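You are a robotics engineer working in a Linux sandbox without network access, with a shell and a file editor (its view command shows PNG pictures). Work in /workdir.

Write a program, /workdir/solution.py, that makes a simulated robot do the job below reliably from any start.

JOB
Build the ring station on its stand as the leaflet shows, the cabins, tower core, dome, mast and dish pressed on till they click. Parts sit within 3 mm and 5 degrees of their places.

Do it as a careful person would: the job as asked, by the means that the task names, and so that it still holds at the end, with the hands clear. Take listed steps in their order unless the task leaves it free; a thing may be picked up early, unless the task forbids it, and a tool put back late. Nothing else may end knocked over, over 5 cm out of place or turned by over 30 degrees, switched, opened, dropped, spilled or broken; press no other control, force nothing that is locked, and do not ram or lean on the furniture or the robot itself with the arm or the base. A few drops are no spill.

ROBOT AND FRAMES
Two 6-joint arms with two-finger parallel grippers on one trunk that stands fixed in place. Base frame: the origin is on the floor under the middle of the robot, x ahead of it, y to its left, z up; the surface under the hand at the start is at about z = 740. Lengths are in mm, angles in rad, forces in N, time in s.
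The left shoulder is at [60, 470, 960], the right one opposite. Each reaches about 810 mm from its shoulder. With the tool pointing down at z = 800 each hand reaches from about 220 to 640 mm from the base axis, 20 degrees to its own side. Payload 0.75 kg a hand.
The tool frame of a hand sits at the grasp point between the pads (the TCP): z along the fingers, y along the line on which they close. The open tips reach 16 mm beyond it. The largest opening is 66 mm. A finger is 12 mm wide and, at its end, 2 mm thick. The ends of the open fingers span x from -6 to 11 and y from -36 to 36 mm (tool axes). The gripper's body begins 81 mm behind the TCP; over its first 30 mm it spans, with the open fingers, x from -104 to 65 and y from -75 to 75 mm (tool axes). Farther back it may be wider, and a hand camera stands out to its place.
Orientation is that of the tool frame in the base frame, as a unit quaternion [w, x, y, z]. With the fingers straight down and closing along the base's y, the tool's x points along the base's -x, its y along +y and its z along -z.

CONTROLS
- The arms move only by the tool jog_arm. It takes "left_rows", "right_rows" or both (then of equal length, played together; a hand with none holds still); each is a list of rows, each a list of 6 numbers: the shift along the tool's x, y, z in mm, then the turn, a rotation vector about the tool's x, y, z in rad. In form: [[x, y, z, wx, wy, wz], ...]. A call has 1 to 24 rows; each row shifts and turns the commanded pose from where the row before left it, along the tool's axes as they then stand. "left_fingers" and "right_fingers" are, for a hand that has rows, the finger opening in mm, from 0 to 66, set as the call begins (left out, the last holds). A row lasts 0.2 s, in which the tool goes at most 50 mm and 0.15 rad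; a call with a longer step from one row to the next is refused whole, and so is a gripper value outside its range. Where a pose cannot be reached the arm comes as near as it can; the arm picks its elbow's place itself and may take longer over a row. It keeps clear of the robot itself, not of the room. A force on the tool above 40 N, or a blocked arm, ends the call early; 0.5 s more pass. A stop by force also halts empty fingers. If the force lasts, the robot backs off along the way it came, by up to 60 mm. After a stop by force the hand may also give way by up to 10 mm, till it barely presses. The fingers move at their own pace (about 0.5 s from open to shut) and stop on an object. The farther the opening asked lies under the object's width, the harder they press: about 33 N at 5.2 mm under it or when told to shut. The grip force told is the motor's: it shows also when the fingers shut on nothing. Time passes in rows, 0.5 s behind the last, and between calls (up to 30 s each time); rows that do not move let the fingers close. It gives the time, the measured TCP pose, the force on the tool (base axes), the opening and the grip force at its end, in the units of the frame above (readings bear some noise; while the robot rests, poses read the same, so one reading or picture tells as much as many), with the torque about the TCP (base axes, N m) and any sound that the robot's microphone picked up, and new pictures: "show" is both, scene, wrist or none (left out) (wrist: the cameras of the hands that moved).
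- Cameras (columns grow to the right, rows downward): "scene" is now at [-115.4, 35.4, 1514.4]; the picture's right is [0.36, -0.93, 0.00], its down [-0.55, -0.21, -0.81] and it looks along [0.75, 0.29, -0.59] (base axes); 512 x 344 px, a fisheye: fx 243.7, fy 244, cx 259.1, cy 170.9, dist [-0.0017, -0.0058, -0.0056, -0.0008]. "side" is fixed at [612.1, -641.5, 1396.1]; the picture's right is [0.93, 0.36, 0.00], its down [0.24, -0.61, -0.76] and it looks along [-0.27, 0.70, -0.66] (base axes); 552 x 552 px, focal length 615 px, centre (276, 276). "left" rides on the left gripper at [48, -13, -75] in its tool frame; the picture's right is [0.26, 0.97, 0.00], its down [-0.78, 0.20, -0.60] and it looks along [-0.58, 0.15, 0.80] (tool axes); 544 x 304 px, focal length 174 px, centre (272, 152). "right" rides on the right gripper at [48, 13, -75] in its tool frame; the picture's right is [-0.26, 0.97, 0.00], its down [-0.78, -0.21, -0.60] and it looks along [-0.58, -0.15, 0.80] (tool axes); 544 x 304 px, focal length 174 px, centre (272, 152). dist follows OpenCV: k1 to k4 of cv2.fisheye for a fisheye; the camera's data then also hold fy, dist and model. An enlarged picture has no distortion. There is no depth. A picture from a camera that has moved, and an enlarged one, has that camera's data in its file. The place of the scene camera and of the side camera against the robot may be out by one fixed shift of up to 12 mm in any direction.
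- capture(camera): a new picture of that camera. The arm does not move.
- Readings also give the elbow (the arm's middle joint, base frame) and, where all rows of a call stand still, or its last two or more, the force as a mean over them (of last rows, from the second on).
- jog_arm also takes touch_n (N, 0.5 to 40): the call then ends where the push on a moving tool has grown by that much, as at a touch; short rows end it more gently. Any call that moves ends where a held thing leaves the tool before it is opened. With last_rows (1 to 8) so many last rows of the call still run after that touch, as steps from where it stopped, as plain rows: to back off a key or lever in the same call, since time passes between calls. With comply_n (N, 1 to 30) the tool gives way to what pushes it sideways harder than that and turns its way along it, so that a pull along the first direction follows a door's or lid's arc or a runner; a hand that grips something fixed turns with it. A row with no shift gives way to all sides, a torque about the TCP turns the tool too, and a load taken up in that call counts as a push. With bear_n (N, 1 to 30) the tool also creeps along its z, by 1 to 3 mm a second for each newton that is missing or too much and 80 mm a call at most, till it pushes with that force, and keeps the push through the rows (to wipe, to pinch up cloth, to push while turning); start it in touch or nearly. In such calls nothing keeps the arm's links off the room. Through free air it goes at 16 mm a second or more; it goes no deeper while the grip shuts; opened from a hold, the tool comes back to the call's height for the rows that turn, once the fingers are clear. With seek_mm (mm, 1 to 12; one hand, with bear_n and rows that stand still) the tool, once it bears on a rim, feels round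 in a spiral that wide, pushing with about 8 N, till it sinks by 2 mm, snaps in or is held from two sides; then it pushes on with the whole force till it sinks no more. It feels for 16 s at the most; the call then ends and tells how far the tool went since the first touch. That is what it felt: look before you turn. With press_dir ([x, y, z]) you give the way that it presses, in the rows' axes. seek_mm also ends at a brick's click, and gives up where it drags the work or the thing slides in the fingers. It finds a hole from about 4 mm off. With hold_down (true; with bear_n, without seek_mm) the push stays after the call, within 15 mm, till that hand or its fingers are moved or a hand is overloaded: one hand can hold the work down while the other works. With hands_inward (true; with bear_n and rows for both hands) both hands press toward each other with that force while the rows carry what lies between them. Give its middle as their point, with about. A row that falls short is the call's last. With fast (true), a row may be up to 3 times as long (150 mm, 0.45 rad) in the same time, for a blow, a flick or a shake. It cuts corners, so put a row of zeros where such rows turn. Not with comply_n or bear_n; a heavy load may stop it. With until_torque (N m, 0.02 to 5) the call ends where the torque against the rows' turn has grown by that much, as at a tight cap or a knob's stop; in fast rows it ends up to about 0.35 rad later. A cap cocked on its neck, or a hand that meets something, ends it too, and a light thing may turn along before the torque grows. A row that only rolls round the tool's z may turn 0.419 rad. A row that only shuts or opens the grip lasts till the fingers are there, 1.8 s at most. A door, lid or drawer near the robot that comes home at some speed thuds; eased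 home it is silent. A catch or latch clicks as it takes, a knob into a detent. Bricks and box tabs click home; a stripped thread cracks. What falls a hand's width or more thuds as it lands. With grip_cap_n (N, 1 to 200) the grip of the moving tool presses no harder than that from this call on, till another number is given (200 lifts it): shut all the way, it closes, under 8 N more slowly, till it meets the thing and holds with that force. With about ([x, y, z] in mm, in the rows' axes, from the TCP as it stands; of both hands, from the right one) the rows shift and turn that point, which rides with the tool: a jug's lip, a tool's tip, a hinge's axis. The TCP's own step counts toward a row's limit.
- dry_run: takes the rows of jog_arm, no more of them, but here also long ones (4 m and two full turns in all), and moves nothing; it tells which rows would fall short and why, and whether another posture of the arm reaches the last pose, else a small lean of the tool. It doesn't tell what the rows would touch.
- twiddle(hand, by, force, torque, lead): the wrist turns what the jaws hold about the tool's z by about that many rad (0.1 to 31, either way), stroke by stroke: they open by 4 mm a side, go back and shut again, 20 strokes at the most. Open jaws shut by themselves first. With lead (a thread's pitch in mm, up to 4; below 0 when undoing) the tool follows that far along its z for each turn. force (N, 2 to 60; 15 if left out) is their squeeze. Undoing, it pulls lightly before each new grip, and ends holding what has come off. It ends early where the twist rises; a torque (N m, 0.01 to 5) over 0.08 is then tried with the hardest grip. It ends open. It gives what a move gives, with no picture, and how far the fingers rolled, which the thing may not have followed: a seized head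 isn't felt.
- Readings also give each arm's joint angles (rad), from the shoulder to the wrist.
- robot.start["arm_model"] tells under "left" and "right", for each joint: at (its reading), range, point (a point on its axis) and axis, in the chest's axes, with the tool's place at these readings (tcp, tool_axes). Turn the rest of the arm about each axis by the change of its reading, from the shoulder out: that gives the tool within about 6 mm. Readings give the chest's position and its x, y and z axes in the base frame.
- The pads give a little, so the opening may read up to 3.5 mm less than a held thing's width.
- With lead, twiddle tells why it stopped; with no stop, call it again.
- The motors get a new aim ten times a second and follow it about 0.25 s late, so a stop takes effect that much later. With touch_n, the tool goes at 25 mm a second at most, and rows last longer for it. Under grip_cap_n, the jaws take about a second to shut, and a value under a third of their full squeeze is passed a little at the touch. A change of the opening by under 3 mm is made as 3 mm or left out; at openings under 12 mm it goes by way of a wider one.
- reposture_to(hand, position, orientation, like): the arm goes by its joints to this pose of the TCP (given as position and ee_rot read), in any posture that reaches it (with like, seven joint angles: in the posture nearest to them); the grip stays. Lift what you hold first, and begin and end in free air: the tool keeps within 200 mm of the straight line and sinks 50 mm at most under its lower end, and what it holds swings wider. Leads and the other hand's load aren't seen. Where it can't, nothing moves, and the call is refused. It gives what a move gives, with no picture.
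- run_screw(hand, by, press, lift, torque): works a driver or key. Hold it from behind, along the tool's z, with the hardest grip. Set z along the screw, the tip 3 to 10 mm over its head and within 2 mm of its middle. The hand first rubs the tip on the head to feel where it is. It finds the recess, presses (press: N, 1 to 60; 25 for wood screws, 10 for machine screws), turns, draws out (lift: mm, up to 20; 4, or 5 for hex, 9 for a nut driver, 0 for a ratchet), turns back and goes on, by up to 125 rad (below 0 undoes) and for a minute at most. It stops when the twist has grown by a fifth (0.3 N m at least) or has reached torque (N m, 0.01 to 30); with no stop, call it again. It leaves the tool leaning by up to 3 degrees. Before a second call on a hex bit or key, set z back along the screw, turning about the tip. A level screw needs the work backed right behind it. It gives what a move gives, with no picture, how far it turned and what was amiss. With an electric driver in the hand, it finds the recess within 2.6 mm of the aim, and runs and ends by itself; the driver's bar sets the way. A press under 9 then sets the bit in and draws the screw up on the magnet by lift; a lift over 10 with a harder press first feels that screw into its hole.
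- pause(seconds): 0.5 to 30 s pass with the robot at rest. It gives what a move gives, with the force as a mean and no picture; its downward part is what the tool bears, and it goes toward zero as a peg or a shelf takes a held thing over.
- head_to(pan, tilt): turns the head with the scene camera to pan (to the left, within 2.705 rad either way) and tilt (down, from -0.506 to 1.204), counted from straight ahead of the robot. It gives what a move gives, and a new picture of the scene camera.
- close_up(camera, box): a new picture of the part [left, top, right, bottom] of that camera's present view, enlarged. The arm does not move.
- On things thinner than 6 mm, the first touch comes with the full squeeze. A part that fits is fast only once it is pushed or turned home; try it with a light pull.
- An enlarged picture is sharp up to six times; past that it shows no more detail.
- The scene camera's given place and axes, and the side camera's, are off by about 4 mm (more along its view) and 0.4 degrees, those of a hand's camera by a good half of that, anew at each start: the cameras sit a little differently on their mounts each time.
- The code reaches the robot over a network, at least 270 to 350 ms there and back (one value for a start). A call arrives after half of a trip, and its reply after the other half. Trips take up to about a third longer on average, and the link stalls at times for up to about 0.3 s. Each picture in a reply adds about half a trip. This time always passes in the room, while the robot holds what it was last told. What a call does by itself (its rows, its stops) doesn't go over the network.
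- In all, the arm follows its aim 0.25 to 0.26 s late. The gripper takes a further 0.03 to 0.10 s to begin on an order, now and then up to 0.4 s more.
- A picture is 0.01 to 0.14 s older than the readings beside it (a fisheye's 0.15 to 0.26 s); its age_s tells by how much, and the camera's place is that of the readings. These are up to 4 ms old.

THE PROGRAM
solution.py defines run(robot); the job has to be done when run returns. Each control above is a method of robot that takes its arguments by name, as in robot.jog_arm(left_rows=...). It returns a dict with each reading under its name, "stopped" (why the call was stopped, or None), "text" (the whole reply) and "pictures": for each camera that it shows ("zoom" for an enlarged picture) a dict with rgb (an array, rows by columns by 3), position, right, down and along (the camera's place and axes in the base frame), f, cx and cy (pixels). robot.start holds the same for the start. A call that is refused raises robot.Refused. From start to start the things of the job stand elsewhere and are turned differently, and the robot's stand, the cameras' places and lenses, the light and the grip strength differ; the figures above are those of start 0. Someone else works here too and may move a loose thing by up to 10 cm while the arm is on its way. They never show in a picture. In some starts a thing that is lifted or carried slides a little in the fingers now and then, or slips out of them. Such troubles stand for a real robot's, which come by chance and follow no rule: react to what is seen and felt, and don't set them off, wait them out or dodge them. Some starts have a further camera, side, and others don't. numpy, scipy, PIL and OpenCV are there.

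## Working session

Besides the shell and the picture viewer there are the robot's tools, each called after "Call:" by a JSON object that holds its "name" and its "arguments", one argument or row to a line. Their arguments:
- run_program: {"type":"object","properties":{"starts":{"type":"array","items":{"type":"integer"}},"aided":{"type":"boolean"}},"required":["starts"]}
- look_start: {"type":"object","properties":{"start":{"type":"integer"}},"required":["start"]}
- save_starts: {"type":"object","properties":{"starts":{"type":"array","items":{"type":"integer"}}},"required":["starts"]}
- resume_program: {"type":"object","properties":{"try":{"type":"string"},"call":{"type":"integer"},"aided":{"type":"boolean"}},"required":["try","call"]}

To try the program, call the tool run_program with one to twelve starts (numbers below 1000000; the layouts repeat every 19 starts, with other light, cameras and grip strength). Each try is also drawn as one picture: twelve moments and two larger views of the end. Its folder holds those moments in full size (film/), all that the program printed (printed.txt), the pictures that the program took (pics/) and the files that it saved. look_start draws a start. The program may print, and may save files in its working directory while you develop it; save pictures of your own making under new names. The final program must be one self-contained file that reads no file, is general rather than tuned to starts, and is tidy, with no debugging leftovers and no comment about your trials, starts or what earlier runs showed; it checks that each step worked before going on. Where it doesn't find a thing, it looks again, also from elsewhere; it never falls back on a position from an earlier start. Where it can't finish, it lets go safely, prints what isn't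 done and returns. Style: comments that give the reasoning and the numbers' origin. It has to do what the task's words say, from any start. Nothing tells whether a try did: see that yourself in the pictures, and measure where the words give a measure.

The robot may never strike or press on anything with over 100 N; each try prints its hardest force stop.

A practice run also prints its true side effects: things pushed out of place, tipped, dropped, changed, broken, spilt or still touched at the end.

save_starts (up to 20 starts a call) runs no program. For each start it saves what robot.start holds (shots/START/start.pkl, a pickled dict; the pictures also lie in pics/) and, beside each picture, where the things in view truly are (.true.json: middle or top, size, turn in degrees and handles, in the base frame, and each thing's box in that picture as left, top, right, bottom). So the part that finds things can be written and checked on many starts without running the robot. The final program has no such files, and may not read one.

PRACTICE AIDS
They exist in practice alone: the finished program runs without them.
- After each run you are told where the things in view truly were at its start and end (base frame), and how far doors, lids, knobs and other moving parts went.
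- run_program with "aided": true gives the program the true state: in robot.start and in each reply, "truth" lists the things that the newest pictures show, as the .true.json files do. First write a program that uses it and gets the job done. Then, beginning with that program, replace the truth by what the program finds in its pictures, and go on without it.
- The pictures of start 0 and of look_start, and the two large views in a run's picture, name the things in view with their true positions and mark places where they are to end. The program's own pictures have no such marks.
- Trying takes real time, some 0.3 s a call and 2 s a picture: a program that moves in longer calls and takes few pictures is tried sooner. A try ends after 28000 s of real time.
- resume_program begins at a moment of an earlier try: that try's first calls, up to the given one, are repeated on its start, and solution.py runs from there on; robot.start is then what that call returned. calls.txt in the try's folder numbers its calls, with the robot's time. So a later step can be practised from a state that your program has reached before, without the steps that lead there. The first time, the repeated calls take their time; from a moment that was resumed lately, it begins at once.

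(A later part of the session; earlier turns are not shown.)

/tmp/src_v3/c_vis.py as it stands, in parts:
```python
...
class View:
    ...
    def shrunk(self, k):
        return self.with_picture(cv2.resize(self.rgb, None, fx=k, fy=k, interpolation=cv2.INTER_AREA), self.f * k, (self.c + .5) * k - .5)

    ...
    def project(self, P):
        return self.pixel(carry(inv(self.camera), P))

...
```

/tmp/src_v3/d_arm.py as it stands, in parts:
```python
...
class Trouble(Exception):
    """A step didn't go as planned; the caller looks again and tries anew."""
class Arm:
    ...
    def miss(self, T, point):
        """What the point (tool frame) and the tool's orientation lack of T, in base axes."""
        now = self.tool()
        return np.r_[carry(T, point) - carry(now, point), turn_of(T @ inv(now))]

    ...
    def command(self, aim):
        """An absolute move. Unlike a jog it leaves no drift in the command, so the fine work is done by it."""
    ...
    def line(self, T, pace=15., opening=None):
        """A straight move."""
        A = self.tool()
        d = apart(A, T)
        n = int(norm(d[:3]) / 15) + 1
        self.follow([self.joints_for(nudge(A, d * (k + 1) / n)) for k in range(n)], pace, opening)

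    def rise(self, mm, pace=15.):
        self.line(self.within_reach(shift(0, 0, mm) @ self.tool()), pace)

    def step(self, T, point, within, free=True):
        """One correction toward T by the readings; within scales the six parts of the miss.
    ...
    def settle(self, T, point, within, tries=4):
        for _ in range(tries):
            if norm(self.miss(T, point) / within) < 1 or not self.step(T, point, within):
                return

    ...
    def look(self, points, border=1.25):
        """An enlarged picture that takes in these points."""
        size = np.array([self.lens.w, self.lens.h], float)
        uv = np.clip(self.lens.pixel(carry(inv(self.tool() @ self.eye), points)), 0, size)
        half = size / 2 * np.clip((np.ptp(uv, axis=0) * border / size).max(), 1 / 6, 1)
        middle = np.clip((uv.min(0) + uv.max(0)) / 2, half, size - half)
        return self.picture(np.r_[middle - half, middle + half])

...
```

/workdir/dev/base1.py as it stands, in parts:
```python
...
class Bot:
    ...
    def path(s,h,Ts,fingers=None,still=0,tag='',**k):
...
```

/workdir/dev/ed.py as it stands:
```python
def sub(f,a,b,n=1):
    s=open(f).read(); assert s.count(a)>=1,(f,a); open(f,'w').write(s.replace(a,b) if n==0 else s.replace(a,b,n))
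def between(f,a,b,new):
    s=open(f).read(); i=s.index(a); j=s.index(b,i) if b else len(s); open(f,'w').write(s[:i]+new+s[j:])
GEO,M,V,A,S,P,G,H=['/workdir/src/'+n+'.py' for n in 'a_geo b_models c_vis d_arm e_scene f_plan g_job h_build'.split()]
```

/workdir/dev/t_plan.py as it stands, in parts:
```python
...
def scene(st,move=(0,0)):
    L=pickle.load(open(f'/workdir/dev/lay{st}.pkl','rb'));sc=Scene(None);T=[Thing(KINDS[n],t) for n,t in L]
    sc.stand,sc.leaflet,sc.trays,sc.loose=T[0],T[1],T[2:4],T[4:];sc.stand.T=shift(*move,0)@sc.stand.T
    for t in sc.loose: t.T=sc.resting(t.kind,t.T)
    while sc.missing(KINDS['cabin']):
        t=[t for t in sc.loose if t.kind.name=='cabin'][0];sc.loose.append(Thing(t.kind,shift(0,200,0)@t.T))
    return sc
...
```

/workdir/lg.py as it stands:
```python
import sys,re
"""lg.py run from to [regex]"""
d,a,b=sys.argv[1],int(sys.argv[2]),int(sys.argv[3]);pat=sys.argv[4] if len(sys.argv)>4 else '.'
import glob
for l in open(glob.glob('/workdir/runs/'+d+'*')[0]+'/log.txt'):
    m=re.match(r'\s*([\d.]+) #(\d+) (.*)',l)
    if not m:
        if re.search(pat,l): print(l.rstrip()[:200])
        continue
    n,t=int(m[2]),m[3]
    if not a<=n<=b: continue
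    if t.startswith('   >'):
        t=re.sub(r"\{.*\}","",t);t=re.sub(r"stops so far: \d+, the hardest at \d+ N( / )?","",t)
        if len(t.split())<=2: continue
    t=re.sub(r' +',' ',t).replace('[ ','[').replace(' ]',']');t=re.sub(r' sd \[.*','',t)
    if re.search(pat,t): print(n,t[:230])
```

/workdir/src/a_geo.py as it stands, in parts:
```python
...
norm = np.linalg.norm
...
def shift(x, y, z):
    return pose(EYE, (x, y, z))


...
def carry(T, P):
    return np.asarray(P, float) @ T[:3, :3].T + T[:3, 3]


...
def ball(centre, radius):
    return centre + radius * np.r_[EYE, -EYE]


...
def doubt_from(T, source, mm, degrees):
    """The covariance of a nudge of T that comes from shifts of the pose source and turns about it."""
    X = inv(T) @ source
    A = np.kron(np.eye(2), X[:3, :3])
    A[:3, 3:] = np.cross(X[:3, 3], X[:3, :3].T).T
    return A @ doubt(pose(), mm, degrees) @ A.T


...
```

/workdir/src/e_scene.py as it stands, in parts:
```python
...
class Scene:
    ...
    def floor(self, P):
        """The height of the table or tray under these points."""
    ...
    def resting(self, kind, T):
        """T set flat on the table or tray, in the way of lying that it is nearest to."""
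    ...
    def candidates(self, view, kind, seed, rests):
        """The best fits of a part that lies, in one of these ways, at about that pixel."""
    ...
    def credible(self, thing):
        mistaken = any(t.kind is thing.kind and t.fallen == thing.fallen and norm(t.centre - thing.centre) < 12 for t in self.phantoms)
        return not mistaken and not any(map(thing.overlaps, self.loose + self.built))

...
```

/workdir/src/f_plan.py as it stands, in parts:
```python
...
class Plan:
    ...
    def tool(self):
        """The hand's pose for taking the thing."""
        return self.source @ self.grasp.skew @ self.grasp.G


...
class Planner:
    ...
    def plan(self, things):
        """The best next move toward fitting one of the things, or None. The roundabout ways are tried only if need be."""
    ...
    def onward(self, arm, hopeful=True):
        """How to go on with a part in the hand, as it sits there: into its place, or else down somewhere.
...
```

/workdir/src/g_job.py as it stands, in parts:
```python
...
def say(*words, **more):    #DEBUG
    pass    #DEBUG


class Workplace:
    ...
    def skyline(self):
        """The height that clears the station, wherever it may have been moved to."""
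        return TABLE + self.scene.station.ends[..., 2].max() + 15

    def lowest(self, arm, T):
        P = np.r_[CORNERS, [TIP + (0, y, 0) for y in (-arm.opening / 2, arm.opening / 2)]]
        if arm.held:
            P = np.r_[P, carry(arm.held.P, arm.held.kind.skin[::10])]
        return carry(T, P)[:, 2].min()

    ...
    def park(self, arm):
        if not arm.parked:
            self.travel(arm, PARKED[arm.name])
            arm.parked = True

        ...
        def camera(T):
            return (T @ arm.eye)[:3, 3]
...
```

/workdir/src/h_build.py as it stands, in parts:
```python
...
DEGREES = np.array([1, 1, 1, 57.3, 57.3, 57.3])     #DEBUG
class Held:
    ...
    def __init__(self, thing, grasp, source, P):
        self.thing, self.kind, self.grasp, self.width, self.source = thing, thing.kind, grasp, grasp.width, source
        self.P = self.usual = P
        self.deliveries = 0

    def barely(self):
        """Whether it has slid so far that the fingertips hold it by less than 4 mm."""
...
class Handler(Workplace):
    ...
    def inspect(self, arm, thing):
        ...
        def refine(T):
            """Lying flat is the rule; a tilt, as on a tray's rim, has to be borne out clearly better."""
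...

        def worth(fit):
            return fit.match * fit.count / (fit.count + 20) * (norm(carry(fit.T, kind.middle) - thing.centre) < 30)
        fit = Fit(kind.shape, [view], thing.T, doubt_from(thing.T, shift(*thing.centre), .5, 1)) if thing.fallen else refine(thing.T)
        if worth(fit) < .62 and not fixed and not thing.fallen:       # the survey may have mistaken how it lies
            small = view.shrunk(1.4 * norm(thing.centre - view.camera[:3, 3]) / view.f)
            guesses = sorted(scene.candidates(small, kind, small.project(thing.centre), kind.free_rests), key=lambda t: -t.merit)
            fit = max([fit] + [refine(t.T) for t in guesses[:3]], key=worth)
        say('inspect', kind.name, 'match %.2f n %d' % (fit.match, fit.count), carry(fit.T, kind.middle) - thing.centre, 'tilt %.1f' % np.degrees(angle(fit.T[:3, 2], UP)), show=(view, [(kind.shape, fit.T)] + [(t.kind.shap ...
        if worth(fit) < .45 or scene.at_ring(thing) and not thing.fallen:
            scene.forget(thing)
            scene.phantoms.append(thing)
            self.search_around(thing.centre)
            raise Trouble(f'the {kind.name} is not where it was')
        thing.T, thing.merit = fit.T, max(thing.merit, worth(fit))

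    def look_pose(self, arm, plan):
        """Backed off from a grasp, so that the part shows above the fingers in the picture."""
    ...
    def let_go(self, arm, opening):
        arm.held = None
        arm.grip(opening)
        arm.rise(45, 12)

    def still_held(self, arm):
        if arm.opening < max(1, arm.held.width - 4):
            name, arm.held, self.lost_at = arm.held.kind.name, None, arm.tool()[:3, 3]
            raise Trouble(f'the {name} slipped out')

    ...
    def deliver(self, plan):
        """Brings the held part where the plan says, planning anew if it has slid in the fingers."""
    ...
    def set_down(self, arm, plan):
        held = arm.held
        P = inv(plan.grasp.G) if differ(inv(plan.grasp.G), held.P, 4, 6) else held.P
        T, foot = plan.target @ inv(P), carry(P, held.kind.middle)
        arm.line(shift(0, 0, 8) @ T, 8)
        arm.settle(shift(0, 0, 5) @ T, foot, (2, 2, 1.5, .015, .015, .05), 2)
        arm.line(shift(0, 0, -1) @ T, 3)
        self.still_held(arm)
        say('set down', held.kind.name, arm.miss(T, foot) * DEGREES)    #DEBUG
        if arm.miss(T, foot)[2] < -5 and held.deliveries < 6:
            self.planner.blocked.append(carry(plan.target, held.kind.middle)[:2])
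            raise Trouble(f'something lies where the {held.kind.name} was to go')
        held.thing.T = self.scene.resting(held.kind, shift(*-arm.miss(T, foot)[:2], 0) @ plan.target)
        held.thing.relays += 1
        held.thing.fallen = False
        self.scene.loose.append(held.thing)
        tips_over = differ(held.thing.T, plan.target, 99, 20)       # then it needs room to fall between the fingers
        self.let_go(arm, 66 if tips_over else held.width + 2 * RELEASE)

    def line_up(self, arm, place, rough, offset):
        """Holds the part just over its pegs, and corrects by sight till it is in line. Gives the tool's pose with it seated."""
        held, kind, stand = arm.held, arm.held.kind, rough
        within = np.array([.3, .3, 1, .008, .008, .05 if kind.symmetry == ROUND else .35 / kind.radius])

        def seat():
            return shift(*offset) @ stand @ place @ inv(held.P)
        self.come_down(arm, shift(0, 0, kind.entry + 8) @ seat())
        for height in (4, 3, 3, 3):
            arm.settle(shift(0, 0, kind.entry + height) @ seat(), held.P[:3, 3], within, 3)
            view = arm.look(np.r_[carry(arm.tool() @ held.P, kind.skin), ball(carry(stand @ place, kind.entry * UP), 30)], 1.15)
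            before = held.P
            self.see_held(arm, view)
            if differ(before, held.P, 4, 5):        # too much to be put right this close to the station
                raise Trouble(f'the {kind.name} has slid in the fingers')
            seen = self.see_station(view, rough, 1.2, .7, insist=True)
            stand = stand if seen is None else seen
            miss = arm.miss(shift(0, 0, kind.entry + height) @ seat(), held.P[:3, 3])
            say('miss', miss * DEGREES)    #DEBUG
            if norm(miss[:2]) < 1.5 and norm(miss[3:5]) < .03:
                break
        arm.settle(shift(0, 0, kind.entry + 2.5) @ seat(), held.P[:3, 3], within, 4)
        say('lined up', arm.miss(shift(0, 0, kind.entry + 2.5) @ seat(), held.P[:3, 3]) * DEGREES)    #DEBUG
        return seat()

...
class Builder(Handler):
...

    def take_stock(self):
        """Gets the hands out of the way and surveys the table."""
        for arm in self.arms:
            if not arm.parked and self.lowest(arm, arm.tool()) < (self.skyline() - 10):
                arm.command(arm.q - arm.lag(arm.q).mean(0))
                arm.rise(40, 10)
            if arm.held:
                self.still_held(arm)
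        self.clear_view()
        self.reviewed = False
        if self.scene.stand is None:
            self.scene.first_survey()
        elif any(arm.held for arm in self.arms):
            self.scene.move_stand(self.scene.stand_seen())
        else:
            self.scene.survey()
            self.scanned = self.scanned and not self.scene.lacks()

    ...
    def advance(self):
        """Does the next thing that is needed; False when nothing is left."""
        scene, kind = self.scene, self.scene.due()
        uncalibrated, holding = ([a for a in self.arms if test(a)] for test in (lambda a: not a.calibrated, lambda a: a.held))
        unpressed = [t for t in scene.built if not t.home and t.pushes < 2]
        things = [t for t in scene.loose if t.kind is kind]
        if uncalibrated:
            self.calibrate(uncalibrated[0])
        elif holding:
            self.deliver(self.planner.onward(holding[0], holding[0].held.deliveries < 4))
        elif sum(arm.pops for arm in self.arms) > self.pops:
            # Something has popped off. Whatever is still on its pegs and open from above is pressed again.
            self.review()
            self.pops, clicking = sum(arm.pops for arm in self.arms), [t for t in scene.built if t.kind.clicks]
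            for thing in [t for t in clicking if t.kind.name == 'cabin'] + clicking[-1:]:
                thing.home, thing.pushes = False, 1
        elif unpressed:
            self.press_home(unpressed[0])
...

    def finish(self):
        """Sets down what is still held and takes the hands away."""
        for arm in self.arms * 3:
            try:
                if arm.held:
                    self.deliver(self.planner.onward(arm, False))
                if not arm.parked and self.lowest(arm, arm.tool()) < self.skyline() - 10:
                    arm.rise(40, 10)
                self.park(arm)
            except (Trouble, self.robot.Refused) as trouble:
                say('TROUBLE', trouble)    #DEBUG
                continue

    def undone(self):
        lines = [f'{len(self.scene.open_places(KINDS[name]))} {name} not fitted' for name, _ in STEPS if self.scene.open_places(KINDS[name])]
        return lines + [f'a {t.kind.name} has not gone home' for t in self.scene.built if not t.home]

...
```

```bash
cd /workdir; cat > /tmp/e.py <<'E'
import sys; sys.path.insert(0,'/workdir/dev')
from ed import *
between(H,'''        def worth(fit):''','''        say('inspect',''','''        def worth(fit):
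            """A fit that floats over the floor, or is sunk in it, has the part lying in a way that it doesn't."""
            points = carry(fit.T, kind.skin)
            grounded = thing.fallen or abs((points[:, 2] - scene.floor(points)).min()) < 7
            return fit.match * fit.count / (fit.count + 20) * (norm(carry(fit.T, kind.middle) - thing.centre) < 30) * (1 if grounded else .4)
        if thing.fallen:
            fit = Fit(kind.shape, [view], thing.T, doubt_from(thing.T, shift(*thing.centre), .5, 1))
        else:
            fit = refine(thing.T)
            if kind.name in ('deck', 'dome', 'dish'):       # from above these look much the same either way up
                fit = max(fit, refine(thing.T @ shift(*kind.middle) @ OVER @ shift(*-kind.middle)), key=worth)
            if worth(fit) < .62 and not fixed:       # the survey may have mistaken how it lies
                small = view.shrunk(1.4 * norm(thing.centre - view.camera[:3, 3]) / view.f)
                guesses = sorted(scene.candidates(small, kind, small.project(thing.centre), kind.free_rests), key=lambda t: -t.merit)
                fit = max([fit] + [refine(t.T) for t in guesses[:3]], key=worth)
''')
between(H,'''        arm.line(shift(0, 0, 8) @ T, 8)
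        arm.settle(shift(0, 0, 5) @ T, foot''','''        held.thing.relays += 1''','''        for height in (16, 12, 8, 4, -1):       # short steps, so that it presses but lightly on what it meets early
            arm.line(shift(0, 0, height) @ T, 8 if height > 0 else 3)
            if arm.miss(shift(0, 0, height) @ T, foot)[2] < -3.5:
                break
            if height == 8:
                arm.settle(shift(0, 0, 6) @ T, foot, (2, 2, 1.5, .015, .015, .05), 2)
        self.still_held(arm)
        say('set down', held.kind.name, arm.miss(T, foot) * DEGREES)    #DEBUG
        early = arm.miss(T, foot)[2] < -5
        if early and not held.balked:
            held.balked = True
            self.planner.blocked.append(carry(plan.target, held.kind.middle)[:2])
            raise Trouble(f'something lies where the {held.kind.name} was to go')
        held.thing.T = self.scene.resting(held.kind, shift(*-arm.miss(T, foot)[:2], 0) @ plan.target)
''')
sub(H,'''        self.deliveries = 0
''','''        self.deliveries = 0
        self.balked = False       # whether it has met something where there should have been room
''')
sub(H,'''        early = arm.miss(T, foot)[2] < -5
        if early and not held.balked:''','''        if arm.miss(T, foot)[2] < -5 and not held.balked:''')
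sub(H,'''            view = arm.look(np.r_[carry(arm.tool() @ held.P, kind.skin), ball(carry(stand @ place''','''            if arm.miss(shift(0, 0, kind.entry + height) @ seat(), held.P[:3, 3])[2] < -5:
                held.balked, self.reviewed = True, False
                raise Trouble(f'the {kind.name} meets something above its place')
            view = arm.look(np.r_[carry(arm.tool() @ held.P, kind.skin), ball(carry(stand @ place''')
sub(H,'''held.balked, self.reviewed = True, False''','''held.balked = True''')
sub(H,'''holding[0].held.deliveries < 4))''','''holding[0].held.deliveries < 4 and not holding[0].held.balked))''')
between(H,'''    def finish(self):''','''    def undone(self):''','''    def finish(self):
        """Sets down what is still held and takes the hands away. If setting down keeps failing, the fingers open where it ended."""
        for attempt, arm in product(range(4), self.arms):
            try:
                if arm.held and attempt < 2:
                    self.deliver(self.planner.onward(arm, False))
                elif arm.held:
                    self.let_go(arm, 66)
                self.get_clear(arm)
                self.park(arm)
            except (Trouble, self.robot.Refused) as trouble:
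                say('TROUBLE', trouble)    #DEBUG
                continue

''')
sub(H,'''            if not arm.parked and self.lowest(arm, arm.tool()) < (self.skyline() - 10):
                arm.command(arm.q - arm.lag(arm.q).mean(0))
                arm.rise(40, 10)
            if arm.held:''','''            self.get_clear(arm)
            if arm.held:''')
sub(H,'''    def take_stock(self):''','''    def get_clear(self, arm):
        """Eases whatever push the hand is giving, and lifts it from among the parts."""
        if not arm.parked and self.scene.stand and self.lowest(arm, arm.tool()) < self.skyline() - 10:
            arm.command(arm.q - arm.lag(arm.q).mean(0))
            arm.rise(40, 10)

    def take_stock(self):''')
E
python3 /tmp/e.py; grep -n "product" src/a_geo.py; sed -n '/def set_down/,/def line_up/p' src/h_build.py; python3 lg.py 034_start0 911 945 '.' | cut -c1-150 | head -30; sed -n '428,462p' runs/034_start0/calls.txt | cut -c1-150
```

```text
2:from itertools import product
    def set_down(self, arm, plan):
        held = arm.held
        P = inv(plan.grasp.G) if differ(inv(plan.grasp.G), held.P, 4, 6) else held.P
        T, foot = plan.target @ inv(P), carry(P, held.kind.middle)
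        for height in (16, 12, 8, 4, -1):       # short steps, so that it presses but lightly on what it meets early
            arm.line(shift(0, 0, height) @ T, 8 if height > 0 else 3)
            if arm.miss(shift(0, 0, height) @ T, foot)[2] < -3.5:
                break
            if height == 8:
                arm.settle(shift(0, 0, 6) @ T, foot, (2, 2, 1.5, .015, .015, .05), 2)
        self.still_held(arm)
        say('set down', held.kind.name, arm.miss(T, foot) * DEGREES)    #DEBUG
        if arm.miss(T, foot)[2] < -5 and not held.balked:
            held.balked = True
            self.planner.blocked.append(carry(plan.target, held.kind.middle)[:2])
            raise Trouble(f'something lies where the {held.kind.name} was to go')
        held.thing.T = self.scene.resting(held.kind, shift(*-arm.miss(T, foot)[:2], 0) @ plan.target)
        held.thing.relays += 1
        held.thing.fallen = False
        self.scene.loose.append(held.thing)
        tips_over = differ(held.thing.T, plan.target, 99, 20)       # then it needs room to fall between the fingers
        self.let_go(arm, 66 if tips_over else held.width + 2 * RELEASE)

    def line_up(self, arm, place, rough, offset):
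911 held match 0.96 n 187 [-0.46 -0.03 -0.01 0.2 -0.2 -0.03] true [-1.8 -6.5 -12.3] t 178
911 station match 0.30 n 189 [4.75 0.23 3.4 -0.8 0.16 -0.36]
911 TROUBLE the stand has moved
917 held match 0.94 n 238 [-0.12 0.13 0.02 -0.7 0.1 -0.58] true [-0.8 0.4 -12.6] t 175
918 station match 0.76 n 246 [-0.38 0.71 0.29 0.46 -0.25 0.74]
919  > jog_arm stopped in row 6 (right hand): the force on the tool passed its limit at 41 N (the readings are from after the stop); the commanded pos
919 TROUBLE stopped in row 6 (right hand): the force on the tool passed its limit at 41 N (the readings are from after the stop); the commanded pose i
925 TROUBLE the right arm fell short
931 held match 0.92 n 238 [0. 0.13 0.1 -0.36 1.41 0.54] true [-2. 0.5 -10.5] t 175
932  > jog_arm stopped in row 5 (right hand): the force on the tool passed its limit at 40 N (the readings are from after the stop); the commanded pos
932 TROUBLE stopped in row 5 (right hand): the force on the tool passed its limit at 40 N (the readings are from after the stop); the commanded pose i
935 held match 0.92 n 237 [-0.04 0.02 -0.01 0.05 -0.1 -0.27] true [-1. 0.7 -9.8] t 177
936  > jog_arm stopped in row 11 (right hand): the force on the tool passed its limit at 40 N (the readings are from after the stop); the commanded po
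936 TROUBLE stopped in row 11 (right hand): the force on the tool passed its limit at 40 N (the readings are from after the stop); the commanded pose 
939 held match 0.93 n 237 [-0.04 -0.02 -0.07 -0.11 -0.1 -0.02] true [-0.9 0.1 -10.1] t 177
940  > jog_arm stopped in row 11 (right hand): the force on the tool passed its limit at 44 N (the readings are from after the stop); the commanded po
940 TROUBLE stopped in row 11 (right hand): the force on the tool passed its limit at 44 N (the readings are from after the stop); the commanded pose 
943 held match 0.94 n 243 [-0.07 -0.05 -0.03 0.03 -0.45 0.16] true [-1. 0.8 -10.4] t 178
944  > jog_arm stopped in row 11 (right hand): the force on the tool passed its limit at 44 N (the readings are from after the stop); the commanded po
944 TROUBLE stopped in row 11 (right hand): the force on the tool passed its limit at 44 N (the readings are from after the stop); the commanded pose 
944 undone ['1 dome not fitted', '1 mast not fitted', '1 dish not fitted', '2 panel not fitted']
944 end cpu 91 mem 299
428 656.0 s reposture_to
429 657.1 s reposture_to
430 658.1 s reposture_to
431 659.2 s reposture_to
432 660.2 s reposture_to
433 661.3 s reposture_to
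434 663.5 s jog_arm
435 666.0 s jog_arm
436 666.3 s close_up
437 672.3 s jog_arm
438 673.3 s reposture_to
439 678.8 s jog_arm
440 679.9 s reposture_to
441 680.2 s close_up
442 680.8 s close_up
443 683.7 s jog_arm
444 684.7 s reposture_to
445 685.8 s reposture_to
446 686.1 s close_up
447 687.4 s reposture_to
448 688.4 s reposture_to
449 689.8 s jog_arm
450 690.9 s reposture_to
451 691.9 s reposture_to
452 693.0 s reposture_to
453 694.4 s jog_arm
454 697.5 s jog_arm
455 697.8 s close_up
456 698.3 s close_up
457 704.2 s jog_arm
458 707.5 s jog_arm
459 708.6 s reposture_to
460 708.9 s close_up
461 709.4 s close_up
462 711.1 s jog_arm
```

```bash
cd /workdir; cat > /tmp/e.py <<'E'
import sys; sys.path.insert(0,'/workdir/dev')
from ed import *
between(H,'''        for height in (16, 12, 8, 4, -1):''','''        self.still_held(arm)
        say('set down\'''','''        arm.line(shift(0, 0, 20) @ T, 8)
        for height in (18, 14, 10, 6, 2, -1):       # short steps, so that it presses but lightly on what it meets early
            arm.step(shift(0, 0, height) @ T, foot, (1.5, 1.5, .7, .015, .015, .05), free=False)
            if height < 18 and arm.miss(shift(0, 0, height) @ T, foot)[2] < -3:
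                break
''')
E
python3 /tmp/e.py; cd dev; timeout 550 python3 fake.py 0 3 2>&1 | tail -3; cd ..;  cat > solution.py <<'E'
import sys; sys.path[:0]=['/workdir/src','/workdir/dev']
import devrun
def run(robot): devrun.run(robot,most=14,resume='/workdir/runs/034_start0/ck612.pkl',drops=dict(mast=[110],dish=[120],panel=[140]))
E
```

```text
(no output)
```

Call:
{"name": "resume_program", "arguments": {
  "try": "034_start0",
  "call": 128,
  "aided": true
}}

```text
start 0: the program ran to its end; ended at 297 s after 81 calls; force stops 1, the hardest at 54 N; side effects: none; picture: runs/035_start0/film.png
truly, at the start (base frame, mm): station stand middle [431.0, -8.0, 773.0], turned 87.0 degrees; ring segment middle [625.0, 283.0, 745.0], turned 60.0 degrees; cabin middle [546.0, 162.0, 754.0], turned -90.0 degrees; ring segment middle [492.0, 276.0, 750.0], turned -90.0 degrees; cabin middle [482.0, 162.0, 754.0], turned -90.0 degrees; ring segment middle [434.0, 276.0, 750.0], turned -90.0 degrees; cabin middle [418.0, 162.0, 754.0], turned -90.0 degrees; ring segment middle [376.0, 276.0, 750.0], turned -90.0 degrees; cabin middle [354.0, 162.0, 754.0], turned -90.0 degrees; deck ring middle [474.0, -258.0, 750.0], turned -21.0 degrees; solar panel middle [537.0, -187.0, 785.0], turned -88.0 degrees; solar panel middle [540.0, -277.0, 785.0], turned -88.0 degrees; tower core middle [487.0, -167.0, 759.0], turned -118.0 degrees; dome middle [402.0, -197.0, 756.0], turned 81.0 degrees; mast middle [417.0, -249.0, 751.0], turned -97.0 degrees; radar dish middle [344.0, -210.0, 754.0], turned -17.0 degrees
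truly, at the end (base frame, mm): station stand middle [431.0, -8.0, 773.0], turned 87.0 degrees; ring segment middle [625.0, 283.0, 745.0], turned 60.0 degrees; cabin middle [546.0, 162.0, 754.0], turned -90.0 degrees; ring segment middle [383.0, 46.0, 793.0], turned 42.0 degrees; cabin middle [482.0, 162.0, 754.0], turned -90.0 degrees; ring segment middle [434.0, 276.0, 750.0], turned -90.0 degrees; cabin middle [418.0, 162.0, 754.0], turned -90.0 degrees; ring segment middle [376.0, 276.0, 750.0], turned -90.0 degrees; cabin middle [354.0, 162.0, 754.0], turned -90.0 degrees; deck ring middle [474.0, -258.0, 750.0], turned -21.0 degrees; solar panel middle [537.0, -187.0, 785.0], turned -88.0 degrees; solar panel middle [540.0, -277.0, 785.0], turned -88.0 degrees; tower core middle [487.0, -167.0, 759.0], turned -118.0 degrees; dome middle [402.0, -197.0, 756.0], turned 81.0 degrees; mast middle [417.0, -249.0, 751.0], turned -97.0 degrees; radar dish middle [344.0, -210.0, 754.0], turned -17.0 degrees
['1 dome not fitted', '1 mast not fitted', '1 dish not fitted', '2 panel not fitted']
```

Call:
{"name": "resume_program", "arguments": {
  "try": "034_start0",
  "call": 612,
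  "aided": true
}}

```text
start 0: the program ran to its end; ended at 1784 s after 249 calls; force stops 0; side effects: none; picture: runs/036_start0/film.png
truly, at the start (base frame, mm): station stand middle [431.0, -8.0, 773.0], turned 87.0 degrees; ring segment middle [625.0, 283.0, 745.0], turned 60.0 degrees; cabin middle [546.0, 162.0, 754.0], turned -90.0 degrees; ring segment middle [492.0, 276.0, 750.0], turned -90.0 degrees; cabin middle [482.0, 162.0, 754.0], turned -90.0 degrees; ring segment middle [434.0, 276.0, 750.0], turned -90.0 degrees; cabin middle [418.0, 162.0, 754.0], turned -90.0 degrees; ring segment middle [376.0, 276.0, 750.0], turned -90.0 degrees; cabin middle [354.0, 162.0, 754.0], turned -90.0 degrees; deck ring middle [474.0, -258.0, 750.0], turned -21.0 degrees; solar panel middle [537.0, -187.0, 785.0], turned -88.0 degrees; solar panel middle [540.0, -277.0, 785.0], turned -88.0 degrees; tower core middle [487.0, -167.0, 759.0], turned -118.0 degrees; dome middle [402.0, -197.0, 756.0], turned 81.0 degrees; mast middle [417.0, -249.0, 751.0], turned -97.0 degrees; radar dish middle [344.0, -210.0, 754.0], turned -17.0 degrees
truly, at the end (base frame, mm): station stand middle [432.0, -7.0, 773.0], turned 88.0 degrees; ring segment middle [481.0, -60.0, 793.0], turned -137.0 degrees; cabin middle [512.0, -10.0, 807.0], turned 178.0 degrees; ring segment middle [383.0, 46.0, 793.0], turned 43.0 degrees; cabin middle [435.0, 73.0, 807.0], turned 88.0 degrees; ring segment middle [485.0, 43.0, 793.0], turned -47.0 degrees; cabin middle [352.0, -4.0, 807.0], turned -2.0 degrees; ring segment middle [379.0, -57.0, 793.0], turned 133.0 degrees; cabin middle [429.0, -87.0, 807.0], turned -92.0 degrees; deck ring middle [472.0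, 18.0, 775.0], turned -158.0 degrees; solar panel middle [533.0, -186.0, 785.0], turned -88.0 degrees; solar panel middle [540.0, -277.0, 785.0], turned -88.0 degrees; tower core middle [432.0, -7.0, 820.0], turned -49.0 degrees; dome middle [428.0, 103.0, 757.0], turned 1.0 degrees; mast middle [416.0, -249.0, 751.0], turned -98.0 degrees; radar dish middle [344.0, -210.0, 754.0], turned -17.0 degrees
['1 deck not fitted', '1 dome not fitted', '1 mast not fitted', '1 dish not fitted', '2 panel not fitted']
```

```bash
cd /workdir; python3 lg.py 036_start0 0 2900 'DROP|LANDED|TROUBLE|fallen|inspect|pick|undone|checkpoint|Error|heard|set down' | cut -c1-200 | head -90
```

```text
612 == checkpoint dome 10 cpu 1
616 inspect dome match 0.09 n 224 [1.61 3.13 -0.02] tilt 0.0
634 fallen [('dome', 0.52, array([660.79, -119.66, 765.78]), 7)] False
634 TROUBLE the dome is not where it was
667 fallen [('deck', 0.67, array([472.71, 18.51, 774.6]), 49)] False
667 == checkpoint deck 9 cpu 28
667 TROUBLE no hand can take the deck
683 == checkpoint deck 9 cpu 56
683 TROUBLE no hand can take the deck
699 == checkpoint deck 9 cpu 85
699 TROUBLE no hand can take the deck
715 == checkpoint deck 9 cpu 115
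715 TROUBLE no hand can take the deck
731 == checkpoint deck 9 cpu 144
731 TROUBLE no hand can take the deck
747 == checkpoint deck 9 cpu 174
747 TROUBLE no hand can take the deck
763 == checkpoint deck 9 cpu 205
763 TROUBLE no hand can take the deck
779 == checkpoint deck 9 cpu 241
779 TROUBLE no hand can take the deck
795 == checkpoint deck 9 cpu 277
795 TROUBLE no hand can take the deck
811 == checkpoint deck 9 cpu 307
811 TROUBLE no hand can take the deck
827 == checkpoint deck 9 cpu 333
827 TROUBLE no hand can take the deck
843 == checkpoint deck 9 cpu 357
843 TROUBLE no hand can take the deck
859 == checkpoint deck 9 cpu 381
859 TROUBLE no hand can take the deck
861 undone ['1 deck not fitted', '1 dome not fitted', '1 mast not fitted', '1 dish not fitted', '2 panel not fitted']
```

```bash
cd /workdir; cat > /tmp/e.py <<'E'
import sys; sys.path.insert(0,'/workdir/dev')
from ed import *
sub(S,'''        return not mistaken and not any(''','''        printed = self.leaflet and self.leaflet.kind.tree.query(carry(inv(self.leaflet.T), thing.centre))[0] < 12
        return not mistaken and not printed and not any(''')
E
python3 /tmp/e.py; cat > solution.py <<'E'
import sys; sys.path[:0]=['/workdir/src','/workdir/dev']
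import devrun
def run(robot): devrun.run(robot,most=8)
E
```

```text
(no output)
```

Call:
{"name": "run_program", "arguments": {
  "starts": [22,24,25,26],
  "aided": true
}}

```text
start 22: the program ran to its end; ended at 1384 s after 934 calls; force stops 0; side effects: none; picture: runs/037_start22/film.png
truly, at the start (base frame, mm): station stand middle [368.0, -16.0, 773.0], turned 78.0 degrees; ring segment middle [578.0, 302.0, 745.0], turned -76.0 degrees; cabin middle [496.0, 162.0, 754.0], turned -90.0 degrees; ring segment middle [464.0, 290.0, 750.0], turned -72.0 degrees; cabin middle [432.0, 162.0, 754.0], turned -90.0 degrees; ring segment middle [384.0, 276.0, 750.0], turned -90.0 degrees; cabin middle [368.0, 162.0, 754.0], turned -90.0 degrees; ring segment middle [307.0, 314.0, 750.0], turned 49.0 degrees; cabin middle [304.0, 162.0, 754.0], turned -90.0 degrees; deck ring middle [420.0, -273.0, 750.0], turned -73.0 degrees; solar panel middle [491.0, -205.0, 785.0], turned -87.0 degrees; solar panel middle [496.0, -295.0, 785.0], turned -87.0 degrees; tower core middle [383.0, -185.0, 759.0], turned 61.0 degrees; dome middle [300.0, -340.0, 756.0], turned -66.0 degrees; mast middle [418.0, -217.0, 751.0], turned -139.0 degrees; radar dish middle [355.0, -272.0, 754.0], turned -73.0 degrees
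truly, at the end (base frame, mm): station stand middle [368.0, -16.0, 773.0], turned 78.0 degrees; ring segment middle [428.0, 23.0, 793.0], turned -57.0 degrees; cabin middle [384.0, 62.0, 807.0], turned -102.0 degrees; ring segment middle [407.0, -77.0, 793.0], turned -147.0 degrees; cabin middle [351.0, -94.0, 807.0], turned -102.0 degrees; ring segment middle [307.0, -55.0, 793.0], turned 123.0 degrees; cabin middle [446.0, -32.0, 807.0], turned -12.0 degrees; ring segment middle [328.0, 45.0, 793.0], turned 33.0 degrees; cabin middle [289.0, 1.0, 807.0], turned -11.0 degrees; deck ring middle [367.0, -16.0, 837.0], turned -78.0 degrees; solar panel middle [358.0, -63.0, 827.0], turned -102.0 degrees; solar panel middle [378.0, 31.0, 827.0], turned -102.0 degrees; tower core middle [368.0, -16.0, 820.0], turned -97.0 degrees; dome middle [368.0, -16.0, 854.0], turned 169.0 degrees; mast middle [368.0, -16.0, 877.0], turned -27.0 degrees; radar dish middle [368.0, -16.0, 900.0], turned -177.0 degrees
[]

start 24: the program ran to its end; ended at 1438 s after 928 calls; force stops 0; side effects: none; picture: runs/037_start24/film.png
truly, at the start (base frame, mm): station stand middle [526.0, -150.0, 773.0], turned 89.0 degrees; ring segment middle [662.0, 128.0, 745.0], turned 22.0 degrees; cabin middle [530.0, 35.0, 754.0], turned -6.0 degrees; ring segment middle [492.0, 126.0, 750.0], turned -90.0 degrees; cabin middle [482.0, 12.0, 754.0], turned -90.0 degrees; ring segment middle [434.0, 126.0, 750.0], turned -90.0 degrees; cabin middle [421.0, -6.0, 754.0], turned -78.0 degrees; ring segment middle [376.0, 126.0, 750.0], turned -90.0 degrees; cabin middle [326.0, 15.0, 754.0], turned 175.0 degrees; deck ring middle [448.0, -418.0, 750.0], turned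 -137.0 degrees; solar panel middle [543.0, -354.0, 785.0], turned -90.0 degrees; solar panel middle [543.0, -444.0, 785.0], turned -90.0 degrees; tower core middle [506.0, -330.0, 759.0], turned -30.0 degrees; dome middle [401.0, -338.0, 756.0], turned -17.0 degrees; mast middle [319.0, -287.0, 746.0], turned 96.0 degrees; radar dish middle [345.0, -477.0, 754.0], turned -149.0 degrees
truly, at the end (base frame, mm): station stand middle [526.0, -150.0, 773.0], turned 88.0 degrees; ring segment middle [578.0, -101.0, 793.0], turned -47.0 degrees; cabin middle [606.0, -153.0, 807.0], turned -2.0 degrees; ring segment middle [476.0, -97.0, 793.0], turned 43.0 degrees; cabin middle [528.0, -70.0, 807.0], turned -92.0 degrees; ring segment middle [575.0, -203.0, 793.0], turned -137.0 degrees; cabin middle [446.0, -148.0, 807.0], turned 178.0 degrees; ring segment middle [473.0, -199.0, 793.0], turned 133.0 degrees; cabin middle [523.0, -230.0, 807.0], turned -92.0 degrees; deck ring middle [525.0, -150.0, 837.0], turned 0.0 degrees; solar panel middle [527.0, -102.0, 827.0], turned -92.0 degrees; solar panel middle [524.0, -198.0, 827.0], turned 88.0 degrees; tower core middle [526.0, -150.0, 820.0], turned 148.0 degrees; dome middle [526.0, -150.0, 854.0], turned 98.0 degrees; mast middle [526.0, -150.0, 877.0], turned 116.0 degrees; radar dish middle [526.0, -150.0, 900.0], turned 69.0 degrees
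[]

start 25: the program ran to its end; ended at 1480 s after 923 calls; force stops 0; side effects: none; picture: runs/037_start25/film.png
truly, at the start (base frame, mm): station stand middle [420.0, -66.0, 773.0], turned -179.0 degrees; ring segment middle [550.0, 226.0, 750.0], turned -90.0 degrees; cabin middle [546.0, 112.0, 754.0], turned -90.0 degrees; ring segment middle [492.0, 226.0, 750.0], turned -90.0 degrees; cabin middle [475.0, 96.0, 754.0], turned 79.0 degrees; ring segment middle [434.0, 226.0, 750.0], turned -90.0 degrees; cabin middle [418.0, 112.0, 754.0], turned -90.0 degrees; ring segment middle [376.0, 226.0, 750.0], turned -90.0 degrees; cabin middle [354.0, 112.0, 754.0], turned -90.0 degrees; deck ring middle [472.0, -332.0, 750.0], turned -90.0 degrees; solar panel middle [546.0, -245.0, 785.0], turned -90.0 degrees; solar panel middle [546.0, -335.0, 785.0], turned -90.0 degrees; tower core middle [481.0, -210.0, 759.0], turned -18.0 degrees; dome middle [400.0, -248.0, 756.0], turned -9.0 degrees; mast middle [564.0, -173.0, 746.0], turned 88.0 degrees; radar dish middle [347.0, -326.0, 754.0], turned 91.0 degrees
truly, at the end (base frame, mm): station stand middle [420.0, -66.0, 773.0], turned -179.0 degrees; ring segment middle [471.0, -14.0, 793.0], turned -44.0 degrees; cabin middle [500.0, -65.0, 807.0], turned -180.0 degrees; ring segment middle [369.0, -16.0, 793.0], turned 46.0 degrees; cabin middle [421.0, -146.0, 807.0], turned -89.0 degrees; ring segment middle [370.0, -118.0, 793.0], turned 136.0 degrees; cabin middle [419.0, 14.0, 807.0], turned 90.0 degrees; ring segment middle [472.0, -117.0, 793.0], turned -134.0 degrees; cabin middle [340.0, -67.0, 807.0], turned 0.0 degrees; deck ring middle [420.0, -66.0, 837.0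], turned -160.0 degrees; solar panel middle [372.0, -65.0, 827.0], turned -179.0 degrees; solar panel middle [468.0, -65.0, 827.0], turned 0.0 degrees; tower core middle [420.0, -66.0, 820.0], turned -60.0 degrees; dome middle [420.0, -66.0, 854.0], turned -42.0 degrees; mast middle [420.0, -66.0, 877.0], turned 162.0 degrees; radar dish middle [420.0, -66.0, 900.0], turned 23.0 degrees
[]

start 26: the program ran to its end; ended at 1450 s after 932 calls; force stops 0; side effects: none; picture: runs/037_start26/film.png
truly, at the start (base frame, mm): station stand middle [497.0, -64.0, 773.0], turned 172.0 degrees; ring segment middle [714.0, 265.0, 745.0], turned 50.0 degrees; cabin middle [596.0, 112.0, 754.0], turned -90.0 degrees; ring segment middle [581.0, 256.0, 750.0], turned 21.0 degrees; cabin middle [505.0, 92.0, 754.0], turned -93.0 degrees; ring segment middle [484.0, 226.0, 750.0], turned -90.0 degrees; cabin middle [556.0, 175.0, 754.0], turned -131.0 degrees; ring segment middle [426.0, 226.0, 750.0], turned -90.0 degrees; cabin middle [404.0, 112.0, 754.0], turned -90.0 degrees; deck ring middle [541.0, -303.0, 750.0], turned -73.0 degrees; solar panel middle [596.0, -245.0, 785.0], turned -90.0 degrees; solar panel middle [596.0, -335.0, 785.0], turned -90.0 degrees; tower core middle [548.0, -232.0, 760.0], turned 22.0 degrees; dome middle [435.0, -210.0, 756.0], turned 72.0 degrees; mast middle [620.0, -182.0, 751.0], turned 130.0 degrees; radar dish middle [360.0, -266.0, 749.0], turned -156.0 degrees
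truly, at the end (base frame, mm): station stand middle [496.0, -63.0, 773.0], turned 173.0 degrees; ring segment middle [540.0, -120.0, 793.0], turned -142.0 degrees; cabin middle [507.0, 16.0, 807.0], turned -98.0 degrees; ring segment middle [554.0, -19.0, 793.0], turned -52.0 degrees; cabin middle [417.0, -53.0, 807.0], turned 173.0 degrees; ring segment middle [452.0, -6.0, 793.0], turned 38.0 degrees; cabin middle [576.0, -74.0, 807.0], turned -7.0 degrees; ring segment middle [439.0, -107.0, 793.0], turned 128.0 degrees; cabin middle [486.0, -143.0, 807.0], turned -98.0 degrees; deck ring middle [496.0, -63.0, 837.0], turned -14.0 degrees; solar panel middle [544.0, -70.0, 827.0], turned -7.0 degrees; solar panel middle [449.0, -57.0, 827.0], turned 173.0 degrees; tower core middle [496.0, -63.0, 820.0], turned 159.0 degrees; dome middle [496.0, -63.0, 854.0], turned -126.0 degrees; mast middle [496.0, -63.0, 877.0], turned 144.0 degrees; radar dish middle [496.0, -63.0, 900.0], turned -13.0 degrees
[]
```

```bash
cd /workdir; for s in 22 24 25 26; do echo == $s; python3 lg.py 037_start$s 0 2900 'TROUBLE|fallen|undone|Error|pop|thud|end cpu|set down' | cut -c1-170 | head -24; done
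```

```text
== 22
480 set down cabin [0.87 -0.59 0.78 -0.01 0.13 -0.54]
693 TROUBLE the mast was not caught
737 set down mast [-0.43 -1.28 -0.02 -0.25 0.07 0.34]
934 undone []
934 end cpu 97 mem 307
== 24
206 set down segment [-0. 0.25 -2.32 0.39 0.06 -0.17]
284 set down segment [0.02 -0.76 -2.7 -0.29 0.05 1.43]
493 set down cabin [-0.12 -0.29 -2.06 0.15 0.22 0.2]
697 set down mast [-0.46 -0.52 0.56 -0.07 0.15 -0.51]
752 TROUBLE the dish has moved
928 undone []
928 end cpu 85 mem 309
== 25
246 set down segment [-0.24 0.58 -2.14 0.05 0.19 -0.35]
407 set down cabin [-0.1 -0.37 -1.31 -0.2 -0.02 -0.94]
484 set down cabin [-0.83 0.42 -1.39 0.14 0.15 -0.06]
646 fallen [('dome', 0.87, array([401.63, -300.26, 756.46]), 44)] False
646 TROUBLE the dome is not where it was
730 set down mast [-0.76 -0.08 -1.24 0.06 0.14 0.32]
923 undone []
923 end cpu 106 mem 283
== 26
239 set down segment [0.36 0.84 -1.85 0.3 -0.06 1.48]
275 set down segment [-0.82 0.25 -1.02 -0.12 0.17 0.1]
484 set down cabin [0.58 -0. -0.2 0.47 -0.08 0.6]
691 fallen [('mast', 0.68, array([624.75, -178.35, 750.25]), 64)] False
691 TROUBLE no hand can take the mast
932 undone []
932 end cpu 90 mem 290
```

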